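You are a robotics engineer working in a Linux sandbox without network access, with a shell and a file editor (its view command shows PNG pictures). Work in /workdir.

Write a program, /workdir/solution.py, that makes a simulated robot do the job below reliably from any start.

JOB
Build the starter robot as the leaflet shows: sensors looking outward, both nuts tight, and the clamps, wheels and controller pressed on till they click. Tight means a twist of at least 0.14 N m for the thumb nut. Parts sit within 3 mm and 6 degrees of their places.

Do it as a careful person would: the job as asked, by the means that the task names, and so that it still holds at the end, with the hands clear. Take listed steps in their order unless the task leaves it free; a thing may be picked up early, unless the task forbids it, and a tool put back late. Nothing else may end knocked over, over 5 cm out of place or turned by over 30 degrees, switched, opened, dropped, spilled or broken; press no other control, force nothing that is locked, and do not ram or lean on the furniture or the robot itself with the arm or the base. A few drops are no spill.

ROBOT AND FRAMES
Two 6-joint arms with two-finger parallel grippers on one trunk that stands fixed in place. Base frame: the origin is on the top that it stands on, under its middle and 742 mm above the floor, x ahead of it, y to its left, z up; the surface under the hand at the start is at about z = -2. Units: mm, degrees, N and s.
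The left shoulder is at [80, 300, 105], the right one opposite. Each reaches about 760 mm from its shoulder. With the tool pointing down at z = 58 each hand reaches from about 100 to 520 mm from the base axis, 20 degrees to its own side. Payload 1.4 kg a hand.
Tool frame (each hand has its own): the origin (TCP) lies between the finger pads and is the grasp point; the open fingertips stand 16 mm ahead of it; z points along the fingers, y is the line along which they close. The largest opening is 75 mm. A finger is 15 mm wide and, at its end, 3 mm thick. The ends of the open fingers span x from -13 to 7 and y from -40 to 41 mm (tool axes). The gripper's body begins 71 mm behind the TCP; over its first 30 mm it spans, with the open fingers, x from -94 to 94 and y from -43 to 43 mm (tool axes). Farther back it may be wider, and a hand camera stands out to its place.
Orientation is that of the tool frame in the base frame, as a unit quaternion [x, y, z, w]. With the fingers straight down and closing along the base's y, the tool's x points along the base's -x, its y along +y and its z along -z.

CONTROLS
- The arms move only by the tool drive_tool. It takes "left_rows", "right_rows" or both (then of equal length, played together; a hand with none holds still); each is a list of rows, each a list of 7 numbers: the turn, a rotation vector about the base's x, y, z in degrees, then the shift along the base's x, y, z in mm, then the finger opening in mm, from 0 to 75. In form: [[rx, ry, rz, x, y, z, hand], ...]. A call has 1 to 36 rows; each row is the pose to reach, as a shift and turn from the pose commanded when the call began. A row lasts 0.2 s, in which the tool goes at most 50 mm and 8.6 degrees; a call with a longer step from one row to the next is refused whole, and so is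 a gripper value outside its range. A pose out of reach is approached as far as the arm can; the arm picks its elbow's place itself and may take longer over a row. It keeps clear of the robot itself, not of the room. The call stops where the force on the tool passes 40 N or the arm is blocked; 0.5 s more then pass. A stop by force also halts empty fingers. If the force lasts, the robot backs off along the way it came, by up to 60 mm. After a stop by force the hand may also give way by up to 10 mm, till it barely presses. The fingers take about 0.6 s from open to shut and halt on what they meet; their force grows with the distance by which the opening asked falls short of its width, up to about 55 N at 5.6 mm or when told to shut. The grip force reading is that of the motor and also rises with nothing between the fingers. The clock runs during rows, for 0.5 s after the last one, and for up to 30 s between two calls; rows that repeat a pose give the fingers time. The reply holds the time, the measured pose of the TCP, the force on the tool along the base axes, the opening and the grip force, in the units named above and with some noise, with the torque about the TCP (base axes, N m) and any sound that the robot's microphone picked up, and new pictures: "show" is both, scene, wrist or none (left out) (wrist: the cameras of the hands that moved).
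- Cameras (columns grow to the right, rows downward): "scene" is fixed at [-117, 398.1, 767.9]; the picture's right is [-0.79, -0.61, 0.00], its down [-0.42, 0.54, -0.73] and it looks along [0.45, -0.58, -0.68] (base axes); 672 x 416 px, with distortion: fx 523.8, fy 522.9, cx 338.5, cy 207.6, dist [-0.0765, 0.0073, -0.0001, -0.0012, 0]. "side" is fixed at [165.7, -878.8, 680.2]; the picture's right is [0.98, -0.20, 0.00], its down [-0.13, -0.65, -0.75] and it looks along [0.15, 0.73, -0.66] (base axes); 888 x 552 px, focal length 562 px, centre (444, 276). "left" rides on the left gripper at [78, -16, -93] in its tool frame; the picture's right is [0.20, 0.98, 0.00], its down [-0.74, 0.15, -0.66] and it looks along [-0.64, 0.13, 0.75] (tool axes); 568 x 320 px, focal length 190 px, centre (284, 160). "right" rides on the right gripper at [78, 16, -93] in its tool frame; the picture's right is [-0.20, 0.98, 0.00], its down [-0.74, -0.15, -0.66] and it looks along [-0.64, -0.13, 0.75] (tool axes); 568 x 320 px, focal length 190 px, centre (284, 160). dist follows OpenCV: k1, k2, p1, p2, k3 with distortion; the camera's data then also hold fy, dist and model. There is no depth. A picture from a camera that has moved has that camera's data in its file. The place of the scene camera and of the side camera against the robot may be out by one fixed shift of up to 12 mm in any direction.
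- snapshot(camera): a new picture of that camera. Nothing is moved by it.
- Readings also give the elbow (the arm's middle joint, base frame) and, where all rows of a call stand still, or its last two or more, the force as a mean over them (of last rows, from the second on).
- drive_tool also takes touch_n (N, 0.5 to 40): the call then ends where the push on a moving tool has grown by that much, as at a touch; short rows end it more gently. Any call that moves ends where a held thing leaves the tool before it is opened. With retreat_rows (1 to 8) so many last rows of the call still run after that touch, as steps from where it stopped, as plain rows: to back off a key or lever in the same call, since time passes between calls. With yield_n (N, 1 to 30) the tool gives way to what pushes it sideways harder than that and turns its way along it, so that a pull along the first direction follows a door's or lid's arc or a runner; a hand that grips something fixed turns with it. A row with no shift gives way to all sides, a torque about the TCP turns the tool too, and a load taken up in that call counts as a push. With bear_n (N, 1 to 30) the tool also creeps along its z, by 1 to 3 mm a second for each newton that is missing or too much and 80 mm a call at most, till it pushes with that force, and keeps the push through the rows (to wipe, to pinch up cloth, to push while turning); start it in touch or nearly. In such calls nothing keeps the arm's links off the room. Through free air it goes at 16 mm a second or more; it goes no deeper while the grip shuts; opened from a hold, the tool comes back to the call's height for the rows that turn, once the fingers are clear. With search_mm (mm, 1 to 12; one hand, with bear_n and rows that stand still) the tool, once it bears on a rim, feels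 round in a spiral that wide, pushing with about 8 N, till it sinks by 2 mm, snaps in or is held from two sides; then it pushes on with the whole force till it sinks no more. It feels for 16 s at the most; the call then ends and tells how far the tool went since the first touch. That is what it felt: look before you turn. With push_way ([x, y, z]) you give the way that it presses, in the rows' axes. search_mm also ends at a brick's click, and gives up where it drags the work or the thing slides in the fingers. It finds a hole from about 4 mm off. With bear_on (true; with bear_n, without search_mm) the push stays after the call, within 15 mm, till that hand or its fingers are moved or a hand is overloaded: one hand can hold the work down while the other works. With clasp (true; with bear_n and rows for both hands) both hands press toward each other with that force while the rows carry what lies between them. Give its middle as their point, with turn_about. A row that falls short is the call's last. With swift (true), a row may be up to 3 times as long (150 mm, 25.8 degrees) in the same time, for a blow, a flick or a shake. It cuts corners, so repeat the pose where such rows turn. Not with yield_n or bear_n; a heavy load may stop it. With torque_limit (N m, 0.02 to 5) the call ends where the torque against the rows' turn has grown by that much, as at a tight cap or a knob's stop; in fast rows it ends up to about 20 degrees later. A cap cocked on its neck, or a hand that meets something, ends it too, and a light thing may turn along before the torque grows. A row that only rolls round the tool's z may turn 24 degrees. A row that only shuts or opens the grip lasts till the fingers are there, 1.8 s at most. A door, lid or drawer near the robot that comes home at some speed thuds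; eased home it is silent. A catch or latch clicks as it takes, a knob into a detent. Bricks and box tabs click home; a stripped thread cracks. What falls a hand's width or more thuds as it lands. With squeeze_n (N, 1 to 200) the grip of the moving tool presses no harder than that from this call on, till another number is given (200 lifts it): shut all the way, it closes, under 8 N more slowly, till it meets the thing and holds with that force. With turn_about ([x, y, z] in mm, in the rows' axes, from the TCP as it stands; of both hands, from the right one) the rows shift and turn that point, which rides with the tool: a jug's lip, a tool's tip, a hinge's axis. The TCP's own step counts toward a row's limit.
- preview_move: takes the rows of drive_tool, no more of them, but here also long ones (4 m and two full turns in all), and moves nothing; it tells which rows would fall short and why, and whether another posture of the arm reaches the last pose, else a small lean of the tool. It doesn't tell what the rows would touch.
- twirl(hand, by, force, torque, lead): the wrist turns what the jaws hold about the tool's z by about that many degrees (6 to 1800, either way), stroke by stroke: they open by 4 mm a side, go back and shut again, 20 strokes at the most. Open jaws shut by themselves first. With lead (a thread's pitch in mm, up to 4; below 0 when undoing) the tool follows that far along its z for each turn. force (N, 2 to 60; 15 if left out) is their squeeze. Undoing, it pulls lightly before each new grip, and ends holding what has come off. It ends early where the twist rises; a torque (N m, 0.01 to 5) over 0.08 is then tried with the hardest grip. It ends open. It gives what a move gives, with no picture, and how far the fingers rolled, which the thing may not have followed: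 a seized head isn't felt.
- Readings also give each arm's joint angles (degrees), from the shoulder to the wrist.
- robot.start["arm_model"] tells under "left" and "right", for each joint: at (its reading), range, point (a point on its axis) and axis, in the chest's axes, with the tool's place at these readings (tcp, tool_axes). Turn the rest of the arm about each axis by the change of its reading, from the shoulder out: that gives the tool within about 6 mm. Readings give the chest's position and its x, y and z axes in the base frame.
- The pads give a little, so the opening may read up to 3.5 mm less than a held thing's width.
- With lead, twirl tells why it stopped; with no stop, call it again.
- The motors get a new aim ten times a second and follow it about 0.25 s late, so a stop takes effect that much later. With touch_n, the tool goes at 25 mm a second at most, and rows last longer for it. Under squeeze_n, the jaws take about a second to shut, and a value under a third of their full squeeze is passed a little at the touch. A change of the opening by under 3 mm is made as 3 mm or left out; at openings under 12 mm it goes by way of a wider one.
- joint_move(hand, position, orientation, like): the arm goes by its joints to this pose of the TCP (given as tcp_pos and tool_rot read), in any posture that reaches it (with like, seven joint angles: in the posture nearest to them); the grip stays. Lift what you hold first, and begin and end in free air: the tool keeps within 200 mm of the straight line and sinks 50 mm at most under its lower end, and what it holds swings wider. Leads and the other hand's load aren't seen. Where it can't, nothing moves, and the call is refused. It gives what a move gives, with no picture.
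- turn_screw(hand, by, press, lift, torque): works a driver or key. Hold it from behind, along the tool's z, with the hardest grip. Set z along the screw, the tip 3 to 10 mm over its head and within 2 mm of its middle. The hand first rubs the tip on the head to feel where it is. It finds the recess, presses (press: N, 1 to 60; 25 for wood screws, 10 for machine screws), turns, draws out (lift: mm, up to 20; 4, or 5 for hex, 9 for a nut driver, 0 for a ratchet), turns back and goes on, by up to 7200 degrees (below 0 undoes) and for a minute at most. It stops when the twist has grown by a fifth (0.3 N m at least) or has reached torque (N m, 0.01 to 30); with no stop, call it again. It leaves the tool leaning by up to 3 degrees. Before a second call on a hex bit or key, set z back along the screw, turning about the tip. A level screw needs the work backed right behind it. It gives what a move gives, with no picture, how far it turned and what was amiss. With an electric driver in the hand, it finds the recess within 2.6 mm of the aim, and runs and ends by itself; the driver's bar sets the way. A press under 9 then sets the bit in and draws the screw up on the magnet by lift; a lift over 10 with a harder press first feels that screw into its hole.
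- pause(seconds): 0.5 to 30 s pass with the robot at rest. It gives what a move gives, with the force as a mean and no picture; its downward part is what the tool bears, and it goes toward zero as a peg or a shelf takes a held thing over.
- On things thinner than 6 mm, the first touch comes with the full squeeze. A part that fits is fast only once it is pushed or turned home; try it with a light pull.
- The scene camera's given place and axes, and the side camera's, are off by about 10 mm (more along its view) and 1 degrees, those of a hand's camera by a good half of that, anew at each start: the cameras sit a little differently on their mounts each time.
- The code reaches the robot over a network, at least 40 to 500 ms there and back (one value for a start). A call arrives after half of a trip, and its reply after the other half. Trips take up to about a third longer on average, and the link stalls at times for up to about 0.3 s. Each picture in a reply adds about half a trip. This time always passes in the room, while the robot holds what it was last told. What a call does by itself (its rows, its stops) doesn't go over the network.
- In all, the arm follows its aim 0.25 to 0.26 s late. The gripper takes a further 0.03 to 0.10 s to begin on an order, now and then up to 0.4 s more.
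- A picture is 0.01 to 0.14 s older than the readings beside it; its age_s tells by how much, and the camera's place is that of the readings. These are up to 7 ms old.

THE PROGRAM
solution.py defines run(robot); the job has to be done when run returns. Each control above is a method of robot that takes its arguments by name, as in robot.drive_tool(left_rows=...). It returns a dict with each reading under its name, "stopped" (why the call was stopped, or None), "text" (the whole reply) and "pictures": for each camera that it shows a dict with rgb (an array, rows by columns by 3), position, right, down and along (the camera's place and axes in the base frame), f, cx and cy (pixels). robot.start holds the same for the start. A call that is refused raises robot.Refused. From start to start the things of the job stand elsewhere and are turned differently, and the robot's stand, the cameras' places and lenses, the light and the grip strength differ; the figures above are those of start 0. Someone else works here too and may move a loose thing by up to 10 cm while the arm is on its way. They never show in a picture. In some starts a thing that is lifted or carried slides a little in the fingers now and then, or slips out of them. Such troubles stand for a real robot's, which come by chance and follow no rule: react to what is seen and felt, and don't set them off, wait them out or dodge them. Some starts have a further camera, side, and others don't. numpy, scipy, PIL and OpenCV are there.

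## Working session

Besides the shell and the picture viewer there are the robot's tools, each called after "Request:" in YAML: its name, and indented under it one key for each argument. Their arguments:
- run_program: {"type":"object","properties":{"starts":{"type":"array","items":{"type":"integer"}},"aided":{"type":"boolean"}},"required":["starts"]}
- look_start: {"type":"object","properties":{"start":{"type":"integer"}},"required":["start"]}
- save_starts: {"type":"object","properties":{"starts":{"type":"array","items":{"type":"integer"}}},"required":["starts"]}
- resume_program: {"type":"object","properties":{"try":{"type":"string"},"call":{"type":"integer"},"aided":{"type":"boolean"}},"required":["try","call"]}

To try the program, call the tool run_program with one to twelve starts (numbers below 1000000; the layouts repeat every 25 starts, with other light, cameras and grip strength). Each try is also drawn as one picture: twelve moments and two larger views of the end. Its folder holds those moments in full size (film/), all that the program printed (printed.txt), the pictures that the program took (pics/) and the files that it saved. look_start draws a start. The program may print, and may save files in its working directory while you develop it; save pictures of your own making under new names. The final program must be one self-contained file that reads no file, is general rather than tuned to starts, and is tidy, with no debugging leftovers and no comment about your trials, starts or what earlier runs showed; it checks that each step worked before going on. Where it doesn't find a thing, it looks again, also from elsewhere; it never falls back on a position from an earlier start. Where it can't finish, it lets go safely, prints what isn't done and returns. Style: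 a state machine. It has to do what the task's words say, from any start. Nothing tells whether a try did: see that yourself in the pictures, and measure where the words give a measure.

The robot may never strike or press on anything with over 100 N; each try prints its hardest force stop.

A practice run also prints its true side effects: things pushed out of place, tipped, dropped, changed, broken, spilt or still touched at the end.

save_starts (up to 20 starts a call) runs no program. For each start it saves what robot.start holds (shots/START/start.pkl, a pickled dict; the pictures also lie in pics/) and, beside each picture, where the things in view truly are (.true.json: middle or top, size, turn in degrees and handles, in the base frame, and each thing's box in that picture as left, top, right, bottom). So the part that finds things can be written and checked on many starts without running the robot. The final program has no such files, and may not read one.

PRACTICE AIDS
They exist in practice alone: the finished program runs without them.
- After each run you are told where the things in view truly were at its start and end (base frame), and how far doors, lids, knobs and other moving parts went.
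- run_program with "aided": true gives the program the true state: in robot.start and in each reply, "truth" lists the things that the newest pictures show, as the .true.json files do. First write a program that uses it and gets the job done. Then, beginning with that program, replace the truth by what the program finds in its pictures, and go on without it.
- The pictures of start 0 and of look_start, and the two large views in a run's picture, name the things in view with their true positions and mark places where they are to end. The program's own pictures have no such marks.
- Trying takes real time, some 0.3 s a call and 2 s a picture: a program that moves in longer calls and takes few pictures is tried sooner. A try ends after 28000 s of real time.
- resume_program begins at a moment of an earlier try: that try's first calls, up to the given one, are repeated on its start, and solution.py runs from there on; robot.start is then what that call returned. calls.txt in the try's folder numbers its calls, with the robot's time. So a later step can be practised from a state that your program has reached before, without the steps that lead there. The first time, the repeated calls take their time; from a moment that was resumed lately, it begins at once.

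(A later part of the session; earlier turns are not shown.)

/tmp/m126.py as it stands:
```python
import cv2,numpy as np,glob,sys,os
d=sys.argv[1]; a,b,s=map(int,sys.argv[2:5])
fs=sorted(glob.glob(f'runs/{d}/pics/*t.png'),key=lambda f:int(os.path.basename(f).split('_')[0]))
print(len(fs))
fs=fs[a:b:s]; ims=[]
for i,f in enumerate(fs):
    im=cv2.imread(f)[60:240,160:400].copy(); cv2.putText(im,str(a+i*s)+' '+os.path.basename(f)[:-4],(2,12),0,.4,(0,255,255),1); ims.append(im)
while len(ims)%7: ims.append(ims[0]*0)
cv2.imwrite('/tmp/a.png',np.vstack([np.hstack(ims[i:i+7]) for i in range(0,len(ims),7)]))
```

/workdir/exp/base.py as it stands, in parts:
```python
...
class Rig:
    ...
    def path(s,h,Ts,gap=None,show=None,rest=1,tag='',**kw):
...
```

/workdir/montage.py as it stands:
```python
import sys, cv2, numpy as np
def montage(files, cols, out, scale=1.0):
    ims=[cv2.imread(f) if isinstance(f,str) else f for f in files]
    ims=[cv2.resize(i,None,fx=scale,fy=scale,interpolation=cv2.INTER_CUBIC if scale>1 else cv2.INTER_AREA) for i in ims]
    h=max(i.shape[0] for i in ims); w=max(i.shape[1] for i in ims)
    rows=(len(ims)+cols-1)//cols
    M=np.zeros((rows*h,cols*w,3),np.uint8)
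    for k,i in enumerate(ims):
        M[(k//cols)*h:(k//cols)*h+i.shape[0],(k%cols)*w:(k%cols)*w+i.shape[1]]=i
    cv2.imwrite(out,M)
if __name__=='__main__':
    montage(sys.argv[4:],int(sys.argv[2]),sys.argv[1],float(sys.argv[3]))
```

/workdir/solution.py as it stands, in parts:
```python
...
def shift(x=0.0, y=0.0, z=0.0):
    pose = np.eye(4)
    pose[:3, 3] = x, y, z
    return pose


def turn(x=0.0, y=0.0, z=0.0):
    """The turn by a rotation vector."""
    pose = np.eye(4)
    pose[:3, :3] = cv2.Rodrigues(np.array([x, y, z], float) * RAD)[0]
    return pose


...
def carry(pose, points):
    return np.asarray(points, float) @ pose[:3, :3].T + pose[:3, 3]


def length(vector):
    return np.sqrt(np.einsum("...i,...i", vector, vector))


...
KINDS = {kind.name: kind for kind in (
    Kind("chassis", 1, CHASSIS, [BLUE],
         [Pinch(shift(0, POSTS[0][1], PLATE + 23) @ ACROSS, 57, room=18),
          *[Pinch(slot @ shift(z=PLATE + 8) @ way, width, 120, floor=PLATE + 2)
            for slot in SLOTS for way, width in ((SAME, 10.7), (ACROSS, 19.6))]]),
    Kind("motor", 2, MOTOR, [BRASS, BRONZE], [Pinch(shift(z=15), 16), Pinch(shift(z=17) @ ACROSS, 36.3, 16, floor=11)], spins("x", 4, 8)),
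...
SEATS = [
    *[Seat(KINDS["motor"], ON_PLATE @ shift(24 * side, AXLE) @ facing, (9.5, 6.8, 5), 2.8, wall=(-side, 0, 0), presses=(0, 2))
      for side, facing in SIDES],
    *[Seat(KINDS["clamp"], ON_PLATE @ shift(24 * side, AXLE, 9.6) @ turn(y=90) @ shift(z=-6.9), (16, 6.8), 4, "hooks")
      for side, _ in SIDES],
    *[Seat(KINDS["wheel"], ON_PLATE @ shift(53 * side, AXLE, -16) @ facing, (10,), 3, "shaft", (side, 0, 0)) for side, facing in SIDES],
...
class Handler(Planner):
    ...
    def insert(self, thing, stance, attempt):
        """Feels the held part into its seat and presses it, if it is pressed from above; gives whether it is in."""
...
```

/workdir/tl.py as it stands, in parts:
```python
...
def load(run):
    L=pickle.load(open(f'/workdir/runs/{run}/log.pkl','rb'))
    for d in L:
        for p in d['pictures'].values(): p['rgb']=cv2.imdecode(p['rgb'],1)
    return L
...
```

Request:
run_program:
  starts: [138,139,140,141,142,143,144,145,146,147]

```text
start 138: the program ran to its end; ended at 2034 s after 944 calls; force stops 0; side effects: none; picture: runs/068_start138/film.png
truly, at the start (base frame, mm): robot chassis middle [297.0, 388.0, 23.0], turned 126.0 degrees; square motor middle [453.0, 209.0, 7.0], turned 66.0 degrees; square motor middle [262.0, 79.0, 7.0], turned 13.0 degrees; spacer middle [426.0, 327.0, 11.0], turned -12.0 degrees; spacer middle [423.0, 69.0, 11.0], turned 95.0 degrees; spacer middle [350.0, 8.0, 11.0], turned 22.0 degrees; spacer middle [244.0, 23.0, 11.0], turned -137.0 degrees; deck board middle [635.0, 242.0, 16.0], turned -133.0 degrees; yellow battery middle [514.0, 274.0, 6.0], turned 147.0 degrees; wall sensor middle [199.0, 212.0, 13.0], turned 173.0 degrees; wall sensor middle [382.0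, 113.0, 13.0], turned 75.0 degrees; wall sensor middle [297.0, 43.0, 13.0], turned -118.0 degrees; motor clamp middle [257.0, 158.0, 6.0], turned -30.0 degrees; drive wheel middle [470.0, 136.0, 22.0], turned -153.0 degrees; thumb nut middle [137.0, 166.0, 6.0], turned 113.0 degrees; motor clamp middle [343.0, 229.0, 6.0], turned -15.0 degrees
truly, at the end (base frame, mm): robot chassis middle [268.0, 118.0, 23.0], turned 2.0 degrees; square motor middle [235.0, 144.0, 19.0], turned 177.0 degrees; square motor middle [298.0, 147.0, 19.0], turned -172.0 degrees; spacer middle [293.0, 125.0, 22.0], turned -99.0 degrees; spacer middle [299.0, 168.0, 22.0], turned -18.0 degrees; spacer middle [233.0, 165.0, 22.0], turned -54.0 degrees; spacer middle [242.0, 123.0, 22.0], turned -81.0 degrees; deck board middle [267.0, 145.0, 39.0], turned 2.0 degrees; yellow battery middle [268.0, 100.0, 18.0], turned -177.0 degrees; wall sensor middle [303.0, 75.0, 25.0], turned 47.0 degrees; wall sensor middle [270.0, 63.0, 25.0], turned 2.0 degrees; wall sensor middle [236.0, 73.0, 25.0], turned -43.0 degrees; motor clamp middle [243.0, 144.0, 20.0], turned -176.0 degrees; drive wheel middle [213.0, 143.0, 19.0], turned 92.0 degrees; thumb nut middle [299.0, 167.0, 44.0], turned -108.0 degrees; motor clamp middle [291.0, 146.0, 20.0], turned -177.0 degrees
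Setback: the two hands have no room at the nut.
Setback: the two hands have no room at the nut.
The starter robot is built.

start 139: the program ran to its end; ended at 2628 s after 1212 calls; force stops 0; side effects: none; picture: runs/068_start139/film.png
truly, at the start (base frame, mm): robot chassis middle [435.0, -100.0, 21.0], turned 160.0 degrees; square motor middle [170.0, -178.0, 5.0], turned 159.0 degrees; square motor middle [234.0, -246.0, 5.0], turned 171.0 degrees; spacer middle [323.0, -42.0, 9.0], turned 74.0 degrees; spacer middle [337.0, 53.0, 9.0], turned 84.0 degrees; spacer middle [313.0, -120.0, 9.0], turned -51.0 degrees; spacer middle [688.0, -196.0, 9.0], turned -159.0 degrees; deck board middle [230.0, 33.0, 14.0], turned -35.0 degrees; yellow battery middle [187.0, -106.0, 4.0], turned -116.0 degrees; wall sensor middle [530.0, -303.0, 11.0], turned -62.0 degrees; wall sensor middle [383.0, -242.0, 11.0], turned -131.0 degrees; motor clamp middle [413.0, 37.0, 4.0], turned -96.0 degrees; drive wheel middle [138.0, -12.0, 21.0], turned -69.0 degrees; thumb nut middle [325.0, -250.0, 4.0], turned -108.0 degrees; motor clamp middle [282.0, -339.0, 4.0], turned -52.0 degrees; drive wheel middle [441.0, -260.0, 21.0], turned -47.0 degrees
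truly, at the end (base frame, mm): robot chassis middle [401.0, -60.0, 21.0], turned -178.0 degrees; square motor middle [370.0, -89.0, 17.0], turned -173.0 degrees; square motor middle [433.0, -86.0, 17.0], turned 139.0 degrees; spacer middle [436.0, -107.0, 21.0], turned 11.0 degrees; spacer middle [427.0, -66.0, 21.0], turned 130.0 degrees; spacer middle [375.0, -68.0, 21.0], turned 66.0 degrees; spacer middle [370.0, -110.0, 21.0], turned -53.0 degrees; deck board middle [402.0, -88.0, 38.0], turned -178.0 degrees; yellow battery middle [400.0, -43.0, 17.0], turned -178.0 degrees; wall sensor middle [398.0, -6.0, 23.0], turned -177.0 degrees; wall sensor middle [366.0, -18.0, 23.0], turned -132.0 degrees; wall sensor middle [432.0, -15.0, 23.0], turned 137.0 degrees; motor clamp middle [426.0, -87.0, 19.0], turned -177.0 degrees; drive wheel middle [348.0, -90.0, 17.0], turned 93.0 degrees; thumb nut middle [436.0, -107.0, 43.0], turned -90.0 degrees; motor clamp middle [378.0, -89.0, 19.0], turned -178.0 degrees
Setback: the clamp is not where it was.
Setback: no hand can take the sensor.
Setback: no hand can take the sensor.
Setback: no hand can take the sensor.
Setback: no hand can take the sensor.
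Setback: no hand can take the sensor.
Setback: no hand can take the sensor.
Setback: the two hands have no room at the nut.
The starter robot is built.

start 140: the program ran to its end; ended at 2475 s after 1068 calls; force stops 0; side effects: none; picture: runs/068_start140/film.png
truly, at the start (base frame, mm): robot chassis middle [338.0, 32.0, 20.0], turned -118.0 degrees; square motor middle [244.0, -110.0, 3.0], turned 155.0 degrees; square motor middle [391.0, -95.0, 3.0], turned 109.0 degrees; spacer middle [318.0, 195.0, 7.0], turned 124.0 degrees; spacer middle [251.0, -271.0, 7.0], turned -79.0 degrees; spacer middle [198.0, 44.0, 7.0], turned -119.0 degrees; spacer middle [233.0, -26.0, 7.0], turned -1.0 degrees; deck board middle [209.0, 140.0, 12.0], turned -37.0 degrees; yellow battery middle [146.0, -29.0, 3.0], turned 95.0 degrees; wall sensor middle [528.0, -94.0, 9.0], turned -171.0 degrees; wall sensor middle [267.0, -229.0, 9.0], turned -161.0 degrees; wall sensor middle [639.0, -196.0, 9.0], turned 27.0 degrees; motor clamp middle [269.0, 175.0, 2.0], turned -36.0 degrees; drive wheel middle [177.0, -86.0, 19.0], turned -50.0 degrees; thumb nut middle [422.0, -41.0, 3.0], turned 78.0 degrees; motor clamp middle [172.0, -158.0, 2.0], turned -128.0 degrees
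truly, at the end (base frame, mm): robot chassis middle [297.0, -78.0, 20.0], turned -167.0 degrees; square motor middle [333.0, -98.0, 15.0], turned -69.0 degrees; square motor middle [272.0, -112.0, 15.0], turned 17.0 degrees; spacer middle [324.0, -79.0, 19.0], turned -60.0 degrees; spacer middle [340.0, -118.0, 19.0], turned -168.0 degrees; spacer middle [273.0, -90.0, 19.0], turned 1.0 degrees; spacer middle [276.0, -133.0, 19.0], turned -53.0 degrees; deck board middle [304.0, -105.0, 36.0], turned -167.0 degrees; yellow battery middle [293.0, -61.0, 15.0], turned 13.0 degrees; wall sensor middle [255.0, -43.0, 22.0], turned -121.0 degrees; wall sensor middle [285.0, -25.0, 21.0], turned -167.0 degrees; wall sensor middle [320.0, -28.0, 21.0], turned 148.0 degrees; motor clamp middle [326.0, -100.0, 17.0], turned 13.0 degrees; drive wheel middle [250.0, -117.0, 15.0], turned 114.0 degrees; thumb nut middle [340.0, -118.0, 41.0], turned 79.0 degrees; motor clamp middle [280.0, -110.0, 17.0], turned 12.0 degrees
Setback: the left arm did not arrive.
Setback: the left arm did not arrive.
Setback: no hand gets at the place of the wheel.
Setback: the two hands have no room at the nut.
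Setback: the two hands have no room at the nut.
The starter robot is built.

start 141: the program ran to its end; ended at 2018 s after 979 calls; force stops 0; side effects: none; picture: runs/068_start141/film.png
truly, at the start (base frame, mm): robot chassis middle [336.0, 90.0, 17.0], turned -85.0 degrees; square motor middle [317.0, 220.0, 0.0], turned 95.0 degrees; square motor middle [209.0, -57.0, 0.0], turned 93.0 degrees; spacer middle [247.0, 77.0, 4.0], turned 98.0 degrees; spacer middle [342.0, -99.0, 4.0], turned -141.0 degrees; spacer middle [487.0, 23.0, 4.0], turned -92.0 degrees; spacer middle [262.0, 171.0, 4.0], turned -62.0 degrees; deck board middle [447.0, 355.0, 9.0], turned -111.0 degrees; yellow battery middle [286.0, 298.0, 0.0], turned 62.0 degrees; wall sensor middle [265.0, -219.0, 6.0], turned 90.0 degrees; wall sensor middle [236.0, 42.0, 6.0], turned -77.0 degrees; wall sensor middle [472.0, 79.0, 6.0], turned 82.0 degrees; motor clamp middle [307.0, -13.0, -1.0], turned -169.0 degrees; drive wheel middle [209.0, 258.0, 16.0], turned -74.0 degrees; thumb nut middle [450.0, -184.0, 0.0], turned 165.0 degrees; motor clamp middle [433.0, 68.0, -1.0], turned 165.0 degrees
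truly, at the end (base frame, mm): robot chassis middle [333.0, 99.0, 17.0], turned -1.0 degrees; square motor middle [302.0, 127.0, 12.0], turned 175.0 degrees; square motor middle [365.0, 127.0, 12.0], turned -176.0 degrees; spacer middle [301.0, 149.0, 16.0], turned 8.0 degrees; spacer middle [360.0, 105.0, 16.0], turned 148.0 degrees; spacer middle [308.0, 106.0, 16.0], turned -34.0 degrees; spacer middle [368.0, 147.0, 16.0], turned 38.0 degrees; deck board middle [334.0, 127.0, 33.0], turned 0.0 degrees; yellow battery middle [333.0, 82.0, 12.0], turned -1.0 degrees; wall sensor middle [299.0, 56.0, 18.0], turned -46.0 degrees; wall sensor middle [366.0, 55.0, 18.0], turned 44.0 degrees; wall sensor middle [333.0, 45.0, 18.0], turned -1.0 degrees; motor clamp middle [358.0, 127.0, 14.0], turned -1.0 degrees; drive wheel middle [388.0, 126.0, 12.0], turned 89.0 degrees; thumb nut middle [367.0, 147.0, 38.0], turned -7.0 degrees; motor clamp middle [310.0, 127.0, 14.0], turned -2.0 degrees
Setback: the spacer is not fast.
Setback: the chassis is not where it was.
Setback: the two hands have no room at the nut.
The starter robot is built.

start 142: the program ran to its end; ended at 2537 s after 978 calls; force stops 0; side effects: none; picture: runs/068_start142/film.png
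truly, at the start (base frame, mm): robot chassis middle [262.0, 109.0, 15.0], turned 130.0 degrees; square motor middle [329.0, 241.0, -1.0], turned 56.0 degrees; square motor middle [103.0, 133.0, -1.0], turned 22.0 degrees; spacer middle [353.0, 198.0, 3.0], turned -26.0 degrees; spacer middle [388.0, 238.0, 3.0], turned -8.0 degrees; spacer middle [272.0, 272.0, 3.0], turned 88.0 degrees; spacer middle [350.0, 141.0, 3.0], turned 76.0 degrees; deck board middle [577.0, 182.0, 8.0], turned -143.0 degrees; yellow battery middle [406.0, 20.0, -2.0], turned -82.0 degrees; wall sensor middle [379.0, 170.0, 5.0], turned -97.0 degrees; wall sensor middle [5.0, -182.0, 5.0], turned -123.0 degrees; wall sensor middle [110.0, -35.0, 5.0], turned 97.0 degrees; motor clamp middle [226.0, -82.0, -2.0], turned -64.0 degrees; drive wheel middle [509.0, 236.0, 14.0], turned -132.0 degrees; thumb nut middle [497.0, 62.0, -2.0], turned -144.0 degrees; motor clamp middle [225.0, -16.0, -2.0], turned -49.0 degrees
truly, at the end (base frame, mm): robot chassis middle [325.0, 181.0, 15.0], turned -2.0 degrees; square motor middle [358.0, 207.0, 11.0], turned 79.0 degrees; square motor middle [295.0, 210.0, 11.0], turned 83.0 degrees; spacer middle [360.0, 228.0, 15.0], turned 42.0 degrees; spacer middle [300.0, 189.0, 15.0], turned -17.0 degrees; spacer middle [352.0, 187.0, 15.0], turned 14.0 degrees; spacer middle [295.0, 231.0, 15.0], turned -82.0 degrees; deck board middle [327.0, 209.0, 32.0], turned -2.0 degrees; yellow battery middle [324.0, 163.0, 12.0], turned 177.0 degrees; wall sensor middle [357.0, 136.0, 17.0], turned 42.0 degrees; wall sensor middle [290.0, 138.0, 17.0], turned -48.0 degrees; wall sensor middle [323.0, 126.0, 17.0], turned -2.0 degrees; motor clamp middle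 [350.0, 207.0, 12.0], turned -3.0 degrees; drive wheel middle [272.0, 210.0, 11.0], turned 88.0 degrees; thumb nut middle [294.0, 231.0, 36.0], turned 89.0 degrees; motor clamp middle [302.0, 209.0, 12.0], turned 178.0 degrees
Setback: the wheel faces the other way.
Setback: the sensor is not where it was.
Setback: the sensor is not where it was.
Setback: the two hands have no room at the nut.
Setback: the two hands have no room at the nut.
Setback: the nut is not where it was.
The starter robot is built.

start 143: the program ran to its end; ended at 2587 s after 550 calls; force stops 0; side effects: none; picture: runs/068_start143/film.png
truly, at the start (base frame, mm): robot chassis middle [128.0, -138.0, 21.0], turned -126.0 degrees; square motor middle [316.0, 168.0, 4.0], turned 57.0 degrees; square motor middle [229.0, 52.0, 4.0], turned 114.0 degrees; spacer middle [204.0, 351.0, 8.0], turned -3.0 degrees; spacer middle [396.0, -48.0, 8.0], turned 133.0 degrees; spacer middle [155.0, 106.0, 8.0], turned -58.0 degrees; spacer middle [278.0, 253.0, 8.0], turned 46.0 degrees; deck board middle [437.0, 354.0, 13.0], turned -86.0 degrees; yellow battery middle [487.0, 199.0, 4.0], turned -157.0 degrees; wall sensor middle [458.0, 57.0, 10.0], turned 139.0 degrees; wall sensor middle [439.0, -117.0, 10.0], turned 167.0 degrees; wall sensor middle [354.0, 70.0, 10.0], turned -96.0 degrees; motor clamp middle [515.0, 318.0, 3.0], turned 127.0 degrees; drive wheel middle [281.0, 314.0, 20.0], turned -97.0 degrees; thumb nut middle [400.0, 95.0, 4.0], turned 157.0 degrees; motor clamp middle [379.0, 200.0, 3.0], turned 76.0 degrees
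truly, at the end (base frame, mm): robot chassis middle [128.0, -138.0, 21.0], turned -125.0 degrees; square motor middle [133.0, -180.0, 16.0], turned 138.0 degrees; square motor middle [169.0, -128.0, 16.0], turned -30.0 degrees; spacer middle [204.0, 351.0, 8.0], turned -3.0 degrees; spacer middle [396.0, -48.0, 8.0], turned 133.0 degrees; spacer middle [155.0, 106.0, 8.0], turned -58.0 degrees; spacer middle [278.0, 253.0, 8.0], turned 46.0 degrees; deck board middle [437.0, 354.0, 13.0], turned -86.0 degrees; yellow battery middle [487.0, 199.0, 4.0], turned -157.0 degrees; wall sensor middle [458.0, 57.0, 10.0], turned 139.0 degrees; wall sensor middle [439.0, -117.0, 10.0], turned 167.0 degrees; wall sensor middle [354.0, 70.0, 10.0], turned -96.0 degrees; motor clamp middle [470.0, 272.0, 3.0], turned 129.0 degrees; drive wheel middle [281.0, 314.0, 20.0], turned -97.0 degrees; thumb nut middle [400.0, 95.0, 4.0], turned 157.0 degrees; motor clamp middle [165.0, -134.0, 18.0], turned 54.0 degrees
Setback: the motor is not where it was.
Setback: the motor is not where it was.
Setback: the motor is not where it was.
Setback: the motor is not where it was.
Setback: the motor is not where it was.
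Setback: the motor is not where it was.
Setback: the motor is not where it was.
Setback: the motor is not where it was.
Setback: the clamp is not where it was.
Setback: no hand can take the clamp.
Setback: no hand can take the clamp.
Setback: the clamp is not where it was.
Setback: the clamp is not where it was.
Setback: the clamp is not where it was.
Setback: the clamp is not where it was.
Setback: no clamp was found.
Setback: no clamp was found.
Setback: the clamp is not where it was.
Setback: the clamp is not where it was.
Setback: no hand can take the clamp.
Setback: no hand can take the clamp.
Setback: no hand can take the clamp.
Setback: the clamp is not where it was.
Setback: the clamp is not where it was.
Setback: the clamp is not where it was.
Setback: the clamp is not where it was.
Stopped because the clamp is not where it was. Not done: clamp, wheel, wheel, battery, sensor, sensor, sensor, spacer, spacer, spacer, spacer, deck, nut, nut, controller.

start 144: the program ran to its end; ended at 2905 s after 1215 calls; force stops 0; side effects: none; picture: runs/068_start144/film.png
truly, at the start (base frame, mm): robot chassis middle [309.0, 26.0, 24.0], turned 1.0 degrees; square motor middle [175.0, 63.0, 7.0], turned 77.0 degrees; square motor middle [391.0, -88.0, 7.0], turned 118.0 degrees; spacer middle [398.0, 91.0, 11.0], turned 81.0 degrees; spacer middle [471.0, -2.0, 11.0], turned 92.0 degrees; spacer middle [385.0, 289.0, 11.0], turned -94.0 degrees; spacer middle [237.0, 131.0, 11.0], turned 45.0 degrees; deck board middle [475.0, 257.0, 16.0], turned -101.0 degrees; yellow battery middle [335.0, 340.0, 7.0], turned -101.0 degrees; wall sensor middle [443.0, -148.0, 13.0], turned -36.0 degrees; wall sensor middle [509.0, -208.0, 13.0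], turned 47.0 degrees; wall sensor middle [288.0, -267.0, 13.0], turned -152.0 degrees; motor clamp middle [386.0, 199.0, 6.0], turned -54.0 degrees; drive wheel middle [313.0, 220.0, 23.0], turned -73.0 degrees; thumb nut middle [405.0, 22.0, 7.0], turned 34.0 degrees; motor clamp middle [484.0, 155.0, 6.0], turned 35.0 degrees
truly, at the end (base frame, mm): robot chassis middle [336.0, 21.0, 24.0], turned -7.0 degrees; square motor middle [371.0, 44.0, 19.0], turned -2.0 degrees; square motor middle [308.0, 52.0, 19.0], turned -89.0 degrees; spacer middle [363.0, 24.0, 23.0], turned -10.0 degrees; spacer middle [310.0, 73.0, 23.0], turned 161.0 degrees; spacer middle [375.0, 64.0, 23.0], turned -89.0 degrees; spacer middle [312.0, 30.0, 23.0], turned 57.0 degrees; deck board middle [340.0, 47.0, 40.0], turned -7.0 degrees; yellow battery middle [335.0, 3.0, 19.0], turned 173.0 degrees; wall sensor middle [298.0, -19.0, 25.0], turned -52.0 degrees; wall sensor middle [330.0, -34.0, 25.0], turned -7.0 degrees; wall sensor middle [364.0, -27.0, 25.0], turned 38.0 degrees; motor clamp middle [316.0, 51.0, 21.0], turned -7.0 degrees; drive wheel middle [393.0, 41.0, 19.0], turned -97.0 degrees; thumb nut middle [375.0, 65.0, 45.0], turned 17.0 degrees; motor clamp middle [364.0, 45.0, 21.0], turned -6.0 degrees
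Setback: the motor is not where it was.
Setback: the nut is not where it was.
The starter robot is built.

start 145: the program ran to its end; ended at 2249 s after 997 calls; force stops 0; side effects: none; picture: runs/068_start145/film.png
truly, at the start (base frame, mm): robot chassis middle [371.0, 119.0, 20.0], turned -165.0 degrees; square motor middle [345.0, 272.0, 3.0], turned 45.0 degrees; square motor middle [196.0, 148.0, 3.0], turned 64.0 degrees; spacer middle [265.0, 222.0, 7.0], turned 76.0 degrees; spacer middle [269.0, 164.0, 7.0], turned 132.0 degrees; spacer middle [515.0, 346.0, 7.0], turned 145.0 degrees; spacer middle [238.0, -186.0, 7.0], turned -143.0 degrees; deck board middle [510.0, 189.0, 12.0], turned -130.0 degrees; yellow battery middle [630.0, 265.0, 3.0], turned -7.0 degrees; wall sensor middle [141.0, -45.0, 9.0], turned -29.0 degrees; wall sensor middle [176.0, -182.0, 9.0], turned 145.0 degrees; wall sensor middle [267.0, 53.0, 9.0], turned -135.0 degrees; motor clamp middle [501.0, 56.0, 2.0], turned -158.0 degrees; drive wheel middle [451.0, 251.0, 19.0], turned -165.0 degrees; thumb nut middle [410.0, -23.0, 3.0], turned 161.0 degrees; motor clamp middle [330.0, -72.0, 2.0], turned 18.0 degrees
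truly, at the end (base frame, mm): robot chassis middle [339.0, -22.0, 20.0], turned -147.0 degrees; square motor middle [381.0, -28.0, 15.0], turned 28.0 degrees; square motor middle [328.0, -62.0, 15.0], turned 38.0 degrees; spacer middle [338.0, -81.0, 19.0], turned 11.0 degrees; spacer middle [394.0, -44.0, 19.0], turned 113.0 degrees; spacer middle [321.0, -42.0, 19.0], turned 115.0 degrees; spacer middle [365.0, -13.0, 19.0], turned 103.0 degrees; deck board middle [354.0, -45.0, 36.0], turned -148.0 degrees; yellow battery middle [330.0, -7.0, 16.0], turned 33.0 degrees; wall sensor middle [343.0, 33.0, 21.0], turned 168.0 degrees; wall sensor middle [309.0, 24.0, 21.0], turned -147.0 degrees; wall sensor middle [287.0, -4.0, 21.0], turned -102.0 degrees; motor clamp middle [334.0, -58.0, 17.0], turned 33.0 degrees; drive wheel middle [309.0, -74.0, 15.0], turned -177.0 degrees; thumb nut middle [393.0, -44.0, 41.0], turned 14.0 degrees; motor clamp middle [374.0, -32.0, 17.0], turned 34.0 degrees
Setback: the two hands have no room at the nut.
Setback: the two hands have no room at the nut.
The starter robot is built.

start 146: the program ran to its end; ended at 1871 s after 956 calls; force stops 0; side effects: none; picture: runs/068_start146/film.png
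truly, at the start (base frame, mm): robot chassis middle [322.0, 91.0, 17.0], turned -133.0 degrees; square motor middle [289.0, 273.0, 1.0], turned 35.0 degrees; square motor middle [279.0, 4.0, 1.0], turned 80.0 degrees; spacer middle [362.0, 309.0, 5.0], turned 139.0 degrees; spacer middle [252.0, 41.0, 5.0], turned 108.0 degrees; spacer middle [390.0, -51.0, 5.0], turned 24.0 degrees; spacer middle [257.0, 298.0, 5.0], turned -36.0 degrees; deck board middle [581.0, 208.0, 10.0], turned -153.0 degrees; yellow battery middle [519.0, 107.0, 0.0], turned 76.0 degrees; wall sensor middle [387.0, 148.0, 7.0], turned -110.0 degrees; wall sensor middle [475.0, 189.0, 7.0], turned -166.0 degrees; wall sensor middle [104.0, 13.0, 7.0], turned -153.0 degrees; motor clamp middle [403.0, 215.0, 0.0], turned 102.0 degrees; drive wheel middle [490.0, 265.0, 17.0], turned -159.0 degrees; thumb nut middle [434.0, 122.0, 0.0], turned -27.0 degrees; motor clamp middle [269.0, 184.0, 0.0], turned -56.0 degrees
truly, at the end (base frame, mm): robot chassis middle [316.0, 54.0, 17.0], turned -147.0 degrees; square motor middle [358.0, 48.0, 13.0], turned 28.0 degrees; square motor middle [305.0, 14.0, 13.0], turned 38.0 degrees; spacer middle [370.0, 31.0, 17.0], turned 110.0 degrees; spacer middle [315.0, -4.0, 17.0], turned 66.0 degrees; spacer middle [298.0, 35.0, 17.0], turned 76.0 degrees; spacer middle [342.0, 63.0, 17.0], turned -124.0 degrees; deck board middle [331.0, 31.0, 34.0], turned -147.0 degrees; yellow battery middle [307.0, 69.0, 12.0], turned -147.0 degrees; wall sensor middle [264.0, 73.0, 19.0], turned -102.0 degrees; wall sensor middle [320.0, 109.0, 19.0], turned 168.0 degrees; wall sensor middle [286.0, 100.0, 19.0], turned -147.0 degrees; motor clamp middle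 [311.0, 18.0, 15.0], turned -147.0 degrees; drive wheel middle [376.0, 61.0, 13.0], turned -57.0 degrees; thumb nut middle [370.0, 32.0, 39.0], turned 143.0 degrees; motor clamp middle [351.0, 44.0, 15.0], turned 35.0 degrees
Setback: no hand gets at the place of the wheel.
The starter robot is built.

start 147: the program ran to its end; ended at 2019 s after 1076 calls; force stops 0; side effects: none; picture: runs/068_start147/film.png
truly, at the start (base frame, mm): robot chassis middle [255.0, 271.0, 15.0], turned 90.0 degrees; square motor middle [217.0, -48.0, -2.0], turned 121.0 degrees; square motor middle [318.0, -99.0, -2.0], turned 77.0 degrees; spacer middle [248.0, -152.0, 2.0], turned -12.0 degrees; spacer middle [474.0, -219.0, 2.0], turned 20.0 degrees; spacer middle [315.0, 35.0, 2.0], turned 100.0 degrees; spacer middle [337.0, -157.0, 2.0], turned -161.0 degrees; deck board middle [415.0, 228.0, 7.0], turned -100.0 degrees; yellow battery middle [482.0, 50.0, -2.0], turned 45.0 degrees; wall sensor middle [184.0, -216.0, 4.0], turned -52.0 degrees; wall sensor middle [444.0, -101.0, 4.0], turned -142.0 degrees; wall sensor middle [496.0, -177.0, 4.0], turned -34.0 degrees; drive wheel middle [172.0, 126.0, 14.0], turned -109.0 degrees; thumb nut middle [425.0, 6.0, -2.0], turned -64.0 degrees; motor clamp middle [313.0, 108.0, -3.0], turned -30.0 degrees; drive wheel middle [285.0, -223.0, 14.0], turned -99.0 degrees
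truly, at the end (base frame, mm): robot chassis middle [274.0, 200.0, 15.0], turned 14.0 degrees; square motor middle [297.0, 235.0, 10.0], turned 95.0 degrees; square motor middle [237.0, 220.0, 10.0], turned 133.0 degrees; spacer middle [298.0, 213.0, 14.0], turned -131.0 degrees; spacer middle [230.0, 240.0, 14.0], turned -41.0 degrees; spacer middle [247.0, 200.0, 14.0], turned 157.0 degrees; spacer middle [294.0, 256.0, 14.0], turned 70.0 degrees; deck board middle [267.0, 227.0, 31.0], turned 14.0 degrees; yellow battery middle [278.0, 184.0, 10.0], turned 14.0 degrees; wall sensor middle [252.0, 150.0, 16.0], turned -31.0 degrees; wall sensor middle [287.0, 147.0, 17.0], turned 13.0 degrees; wall sensor middle [317.0, 166.0, 17.0], turned 60.0 degrees; drive wheel middle [215.0, 214.0, 10.0], turned -54.0 degrees; thumb nut middle [230.0, 240.0, 36.0], turned -87.0 degrees; motor clamp middle [290.0, 233.0, 12.0], turned -166.0 degrees; drive wheel middle [319.0, 240.0, 10.0], turned 104.0 degrees
Setback: the two hands have no room at the nut.
Setback: the nut is not where it was.
Setback: the two hands have no room at the nut.
The starter robot is built.
```

```bash
cd /workdir && cat > /tmp/m3.py <<'E'
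import cv2,numpy as np,glob,os
ims=[]
for s in (138,139,140,141,142,144,145,146,147):
    fs=sorted(glob.glob(f'runs/068_start{s}/pics/*t.png'),key=lambda f:int(os.path.basename(f).split('_')[0]))
    im=cv2.resize(cv2.imread(fs[-1])[45:205,180:390],None,fx=2.6,fy=2.6,interpolation=cv2.INTER_CUBIC); im=(255*(im/255.)**.65).astype(np.uint8)
    cv2.putText(im,str(s),(4,20),0,.7,(0,255,255),2); ims.append(im)
cv2.imwrite('/tmp/b.png',np.vstack([np.hstack(ims[i:i+3]) for i in (0,3,6)]))
E
python3 /tmp/m3.py; n=$(ls runs/068_start143/pics/*t.png | wc -l); python3 /tmp/m126.py 068_start143 30 $n $(( (n-30)/42+1 ))
cat > /tmp/ms.py <<'E'
import sys; sys.path.insert(0,'/workdir')
from tl import *
R={138:"268 118 23 2|motor 235 144 19|motor 298 147 19|spacer 293 125 22|spacer 299 168 22|spacer 233 165 22|spacer 242 123 22|deck 267 145 39|battery 268 100 18|sensor 303 75 25|sensor 270 63 25|sensor 236 73 25|clamp 243 144 20|wheel 213 143 19|nut 299 167 44|clamp 291 146 20",
139:"401 -60 21 -178|motor 370 -89 17|motor 433 -86 17|spacer 436 -107 21|spacer 427 -66 21|spacer 375 -68 21|spacer 370 -110 21|deck 402 -88 38|battery 400 -43 17|sensor 398 -6 23|sensor 366 -18 23|sensor 432 -15 23|clamp 426 -87 19|wheel 348 -90 17|nut 436 -107 43|clamp 378 -89 19",
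140:"297 -78 20 -167|motor 333 -98 15|motor 272 -112 15|spacer 324 -79 19|spacer 340 -118 19|spacer 273 -90 19|spacer 276 -133 19|deck 304 -105 36|battery 293 -61 15|sensor 255 -43 22|sensor 285 -25 21|sensor 320 -28 21|clamp 326 -100 17|wheel 250 -117 15|nut 340 -118 41|clamp 280 -110 17",
141:"333 99 17 -1|motor 302 127 12|motor 365 127 12|spacer 301 149 16|spacer 360 105 16|spacer 308 106 16|spacer 368 147 16|deck 334 127 33|battery 333 82 12|sensor 299 56 18|sensor 366 55 18|sensor 333 45 18|clamp 358 127 14|wheel 388 126 12|nut 367 147 38|clamp 310 127 14",
142:"325 181 15 -2|motor 358 207 11|motor 295 210 11|spacer 360 228 15|spacer 300 189 15|spacer 352 187 15|spacer 295 231 15|deck 327 209 32|battery 324 163 12|sensor 357 136 17|sensor 290 138 17|sensor 323 126 17|clamp 350 207 12|wheel 272 210 11|nut 294 231 36|clamp 302 209 12",
144:"336 21 24 -7|motor 371 44 19|motor 308 52 19|spacer 363 24 23|spacer 310 73 23|spacer 375 64 23|spacer 312 30 23|deck 340 47 40|battery 335 3 19|sensor 298 -19 25|sensor 330 -34 25|sensor 364 -27 25|clamp 316 51 21|wheel 393 41 19|nut 375 65 45|clamp 364 45 21",
145:"339 -22 20 -147|motor 381 -28 15|motor 328 -62 15|spacer 338 -81 19|spacer 394 -44 19|spacer 321 -42 19|spacer 365 -13 19|deck 354 -45 36|battery 330 -7 16|sensor 343 33 21|sensor 309 24 21|sensor 287 -4 21|clamp 334 -58 17|wheel 309 -74 15|nut 393 -44 41|clamp 374 -32 17",
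146:"316 54 17 -147|motor 358 48 13|motor 305 14 13|spacer 370 31 17|spacer 315 -4 17|spacer 298 35 17|spacer 342 63 17|deck 331 31 34|battery 307 69 12|sensor 264 73 19|sensor 320 109 19|sensor 286 100 19|clamp 311 18 15|wheel 376 61 13|nut 370 32 39|clamp 351 44 15",
147:"274 200 15 14|motor 297 235 10|motor 237 220 10|spacer 298 213 14|spacer 230 240 14|spacer 247 200 14|spacer 294 256 14|deck 267 227 31|battery 278 184 10|sensor 252 150 16|sensor 287 147 17|sensor 317 166 17|wheel 215 214 10|nut 230 240 36|clamp 290 233 12|wheel 319 240 10"}
for s,t in R.items():
    c,*ps=t.split('|'); x,y,z,a=map(float,c.split()); C=shift(x,y,z)@turn(z=a)@shift(*-KINDS['chassis'].solid.middle); out=[]
    for p in ps:
        k,*v=p.split(); out.append((round(float(min(length(carry(C@se.pose,se.kind.solid.middle)-np.array(v,float)) for se in SEATS if se.kind.name==k)),1),k))
    print(s,sorted(out)[-3:])
E
python3 /tmp/ms.py; cmp solution.py runs/068_start138/solution.py && echo same; grep -n -i "start [0-9]\|trial\|earlier run\|debug\|TODO" solution.py | head; sed -n 1,25p solution.py
```

```text
324
138 [(1.1, 'spacer'), (1.4, 'wheel'), (1.6, 'battery')]
139 [(1.3, 'wheel'), (1.4, 'sensor'), (1.5, 'sensor')]
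140 [(1.1, 'sensor'), (1.4, 'battery'), (1.7, 'wheel')]
141 [(1.4, 'sensor'), (1.5, 'battery'), (1.6, 'wheel')]
142 [(1.2, 'wheel'), (1.3, 'deck'), (1.5, 'spacer')]
144 [(1.5, 'wheel'), (1.6, 'deck'), (1.9, 'battery')]
145 [(0.9, 'nut'), (0.9, 'sensor'), (1.2, 'spacer')]
146 [(1.4, 'nut'), (1.5, 'battery'), (1.5, 'wheel')]
147 [(1.1, 'motor'), (1.2, 'sensor'), (1.7, 'battery')]
same
"""Builds the starter robot from its kit, in the leaflet's order.

The hand cameras find the parts and follow them by their edges, while a filter learns how far the arms' readings are off.
Builder, at the end of the file, is the state machine: it takes, fits, fastens and checks one part after another.
"""
import collections
import contextlib
import functools
import itertools
import re
from dataclasses import dataclass, field, replace

import cv2
import numpy as np
from scipy import ndimage
from scipy.spatial import ConvexHull, KDTree
from scipy.spatial.transform import Rotation

# ------------------------------------------------------------------ poses (4 x 4, mm and degrees)

HANDS = ("left", "right")
RAD = np.pi / 180


def shift(x=0.0, y=0.0, z=0.0):
```

View /tmp/b.png

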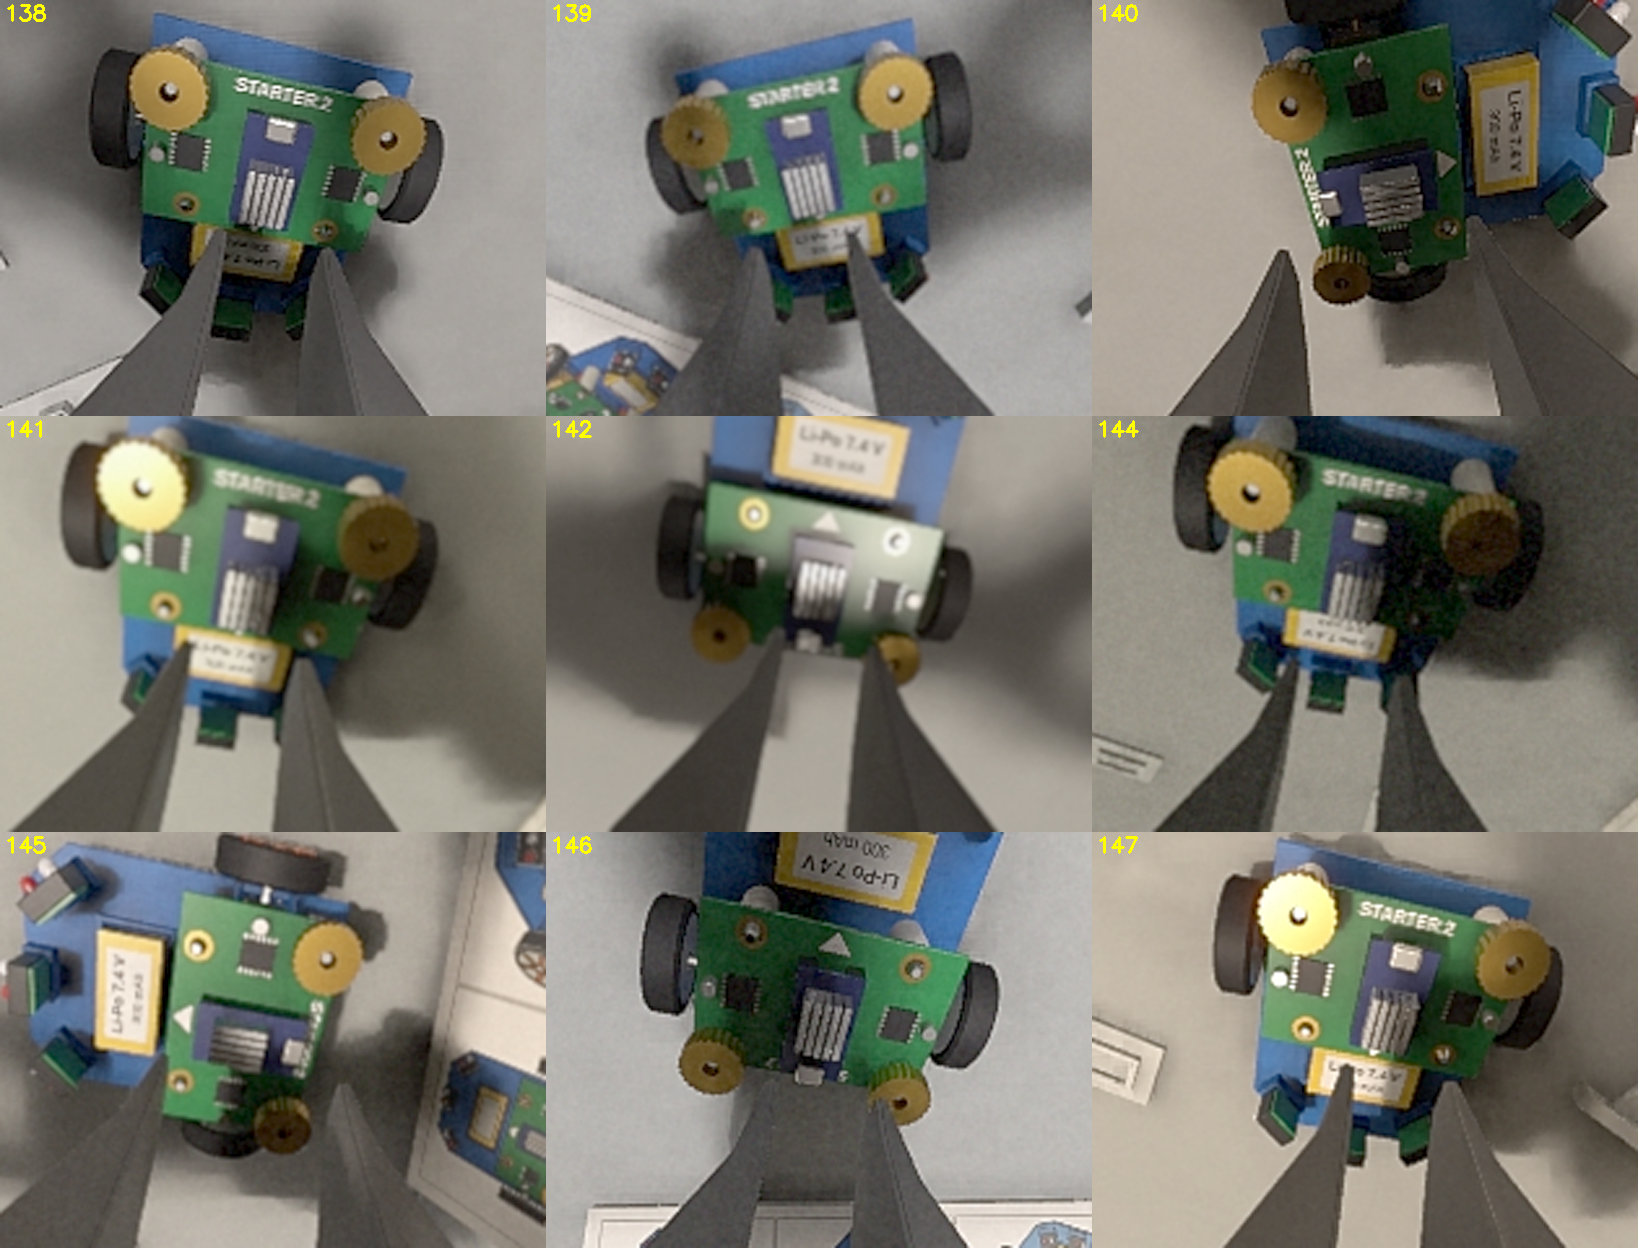

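View /tmp/a.png

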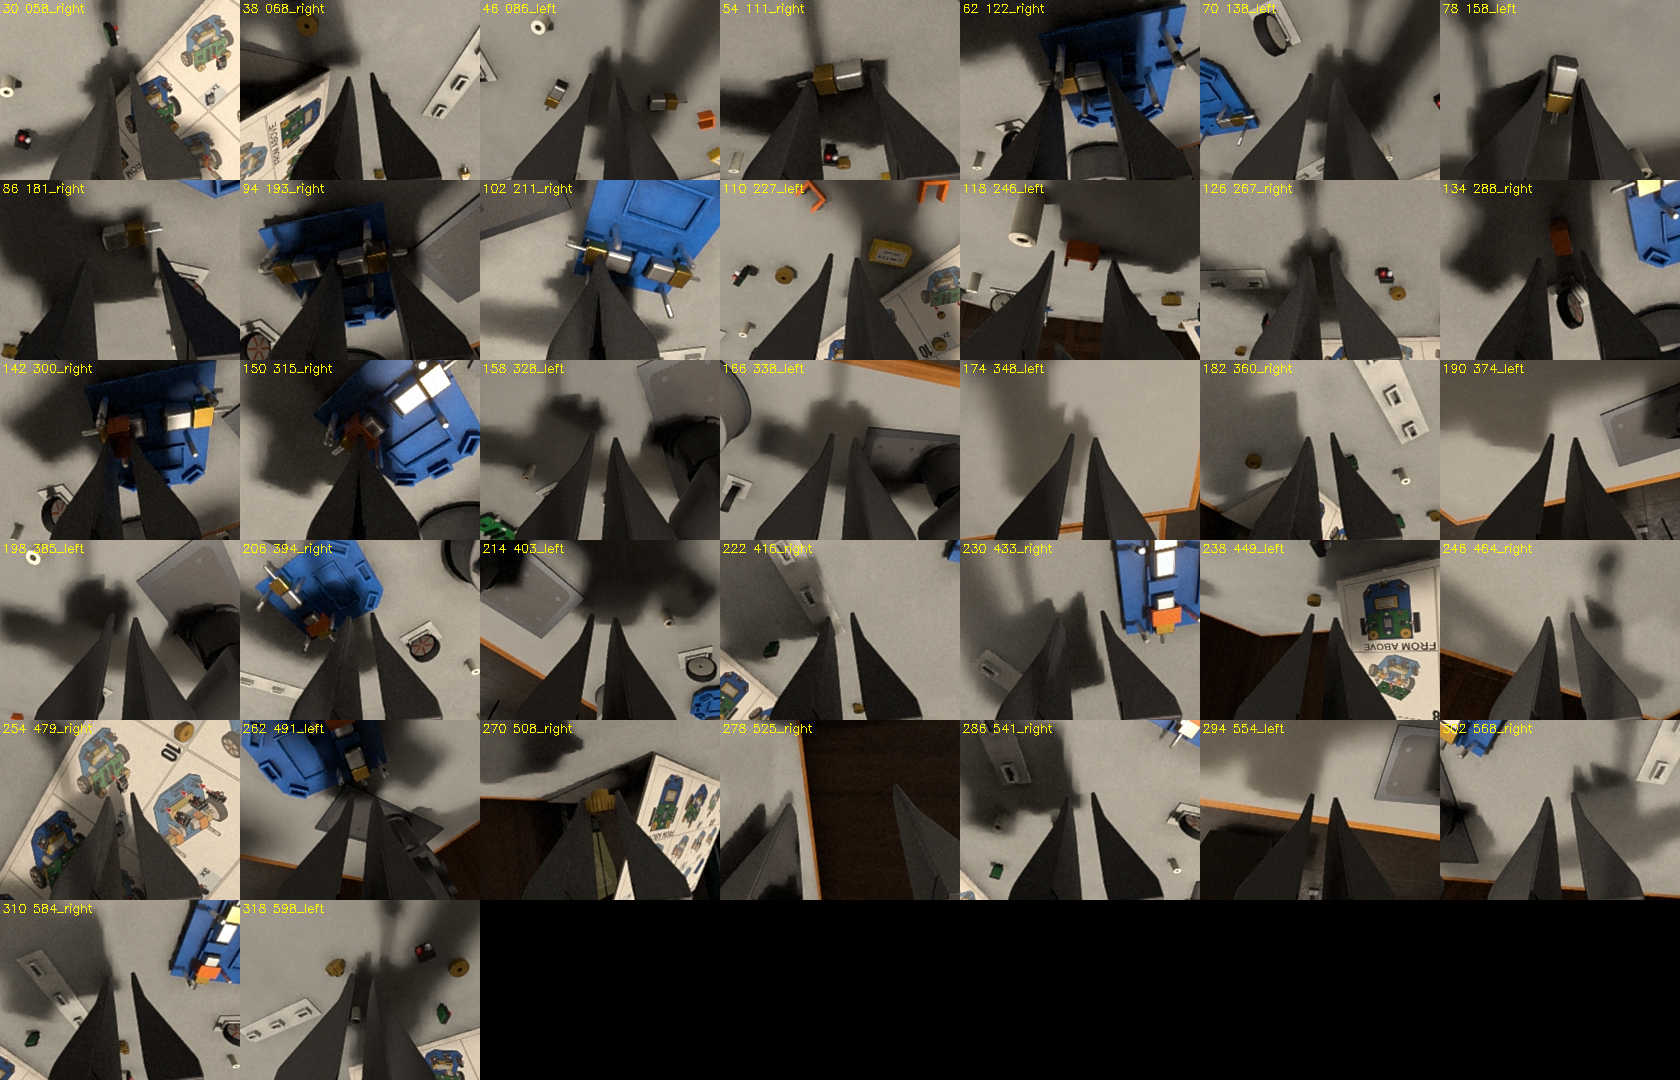

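```bash
cd /workdir && cat > /tmp/m4.py <<'E'
import cv2,numpy as np,glob,os,json
ims=[]
M={'left':([78,-16,-93],[[.2,.98,0],[-.74,.15,-.66],[-.64,.13,.75]]),'right':([78,16,-93],[[-.2,.98,0],[-.74,-.15,-.66],[-.64,-.13,.75]])}
for s in (139,141,142,144,147):
    fs=sorted(glob.glob(f'runs/068_start{s}/pics/*t.png'),key=lambda f:int(os.path.basename(f).split('_')[0])); z=[]
    for f in fs:
        j=json.load(open(f[:-3]+'json')); p,R=M[f.split('_')[-1][:-4]]
        T=np.c_[j['right'],j['down'],j['along']]@np.array(R); z.append((np.array(j['position'])-T@p)[2])
    z=np.array(z); sv=(z>92)&(z<110)
    ids=[i for i in range(3,len(fs)-1) if sv[i] and not sv[i-1] and not sv[i-2]]
    print(s,[(i,int(sv[i:i+8].cumprod().sum())) for i in ids])
    for i in ids:
        im=np.hstack([cv2.imread(fs[k])[80:220,225:345] for k in (i-2,i-1)]); im=(255*(im/255.)**.7).astype(np.uint8); im[:,-3:]=255
        cv2.putText(im,f'{s} {i}',(2,12),0,.45,(0,0,255),1); ims.append(im)
while len(ims)%7: ims.append(ims[0]*0)
cv2.imwrite('/tmp/a.png',np.vstack([np.hstack(ims[i:i+7]) for i in range(0,len(ims),7)]))
E
python3 /tmp/m4.py
```

```text
139 [(72, 1), (78, 1), (113, 1), (216, 1), (220, 1), (232, 1), (245, 4), (286, 1), (310, 1), (331, 1), (354, 1), (394, 1), (407, 1), (413, 1), (422, 1), (442, 1), (449, 1), (456, 2), (460, 1), (513, 1), (520, 1)]
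141 [(79, 1), (112, 1), (204, 2), (251, 1), (281, 1), (308, 1), (325, 1), (330, 1), (346, 1), (368, 2), (383, 1), (397, 1), (403, 1), (407, 1), (425, 1), (440, 1), (447, 1), (455, 1), (469, 1), (476, 1)]
142 [(10, 5), (36, 1), (93, 1), (127, 1), (203, 1), (224, 1), (252, 1), (274, 1), (293, 1), (312, 1), (334, 1), (361, 2), (366, 1), (373, 1), (403, 1), (406, 2), (417, 1), (429, 1), (433, 1), (447, 1), (454, 1)]
144 [(17, 4), (46, 1), (100, 1), (121, 1), (140, 1), (261, 1), (299, 1), (375, 1), (394, 1), (400, 1), (431, 1), (468, 1), (478, 1), (484, 1), (495, 1), (525, 1), (529, 1), (543, 1), (550, 1), (554, 1), (568, 1), (575, 1)]
147 [(289, 1), (319, 1), (374, 2), (382, 1), (411, 1), (414, 1), (432, 2), (440, 1), (455, 1), (470, 1)]
```

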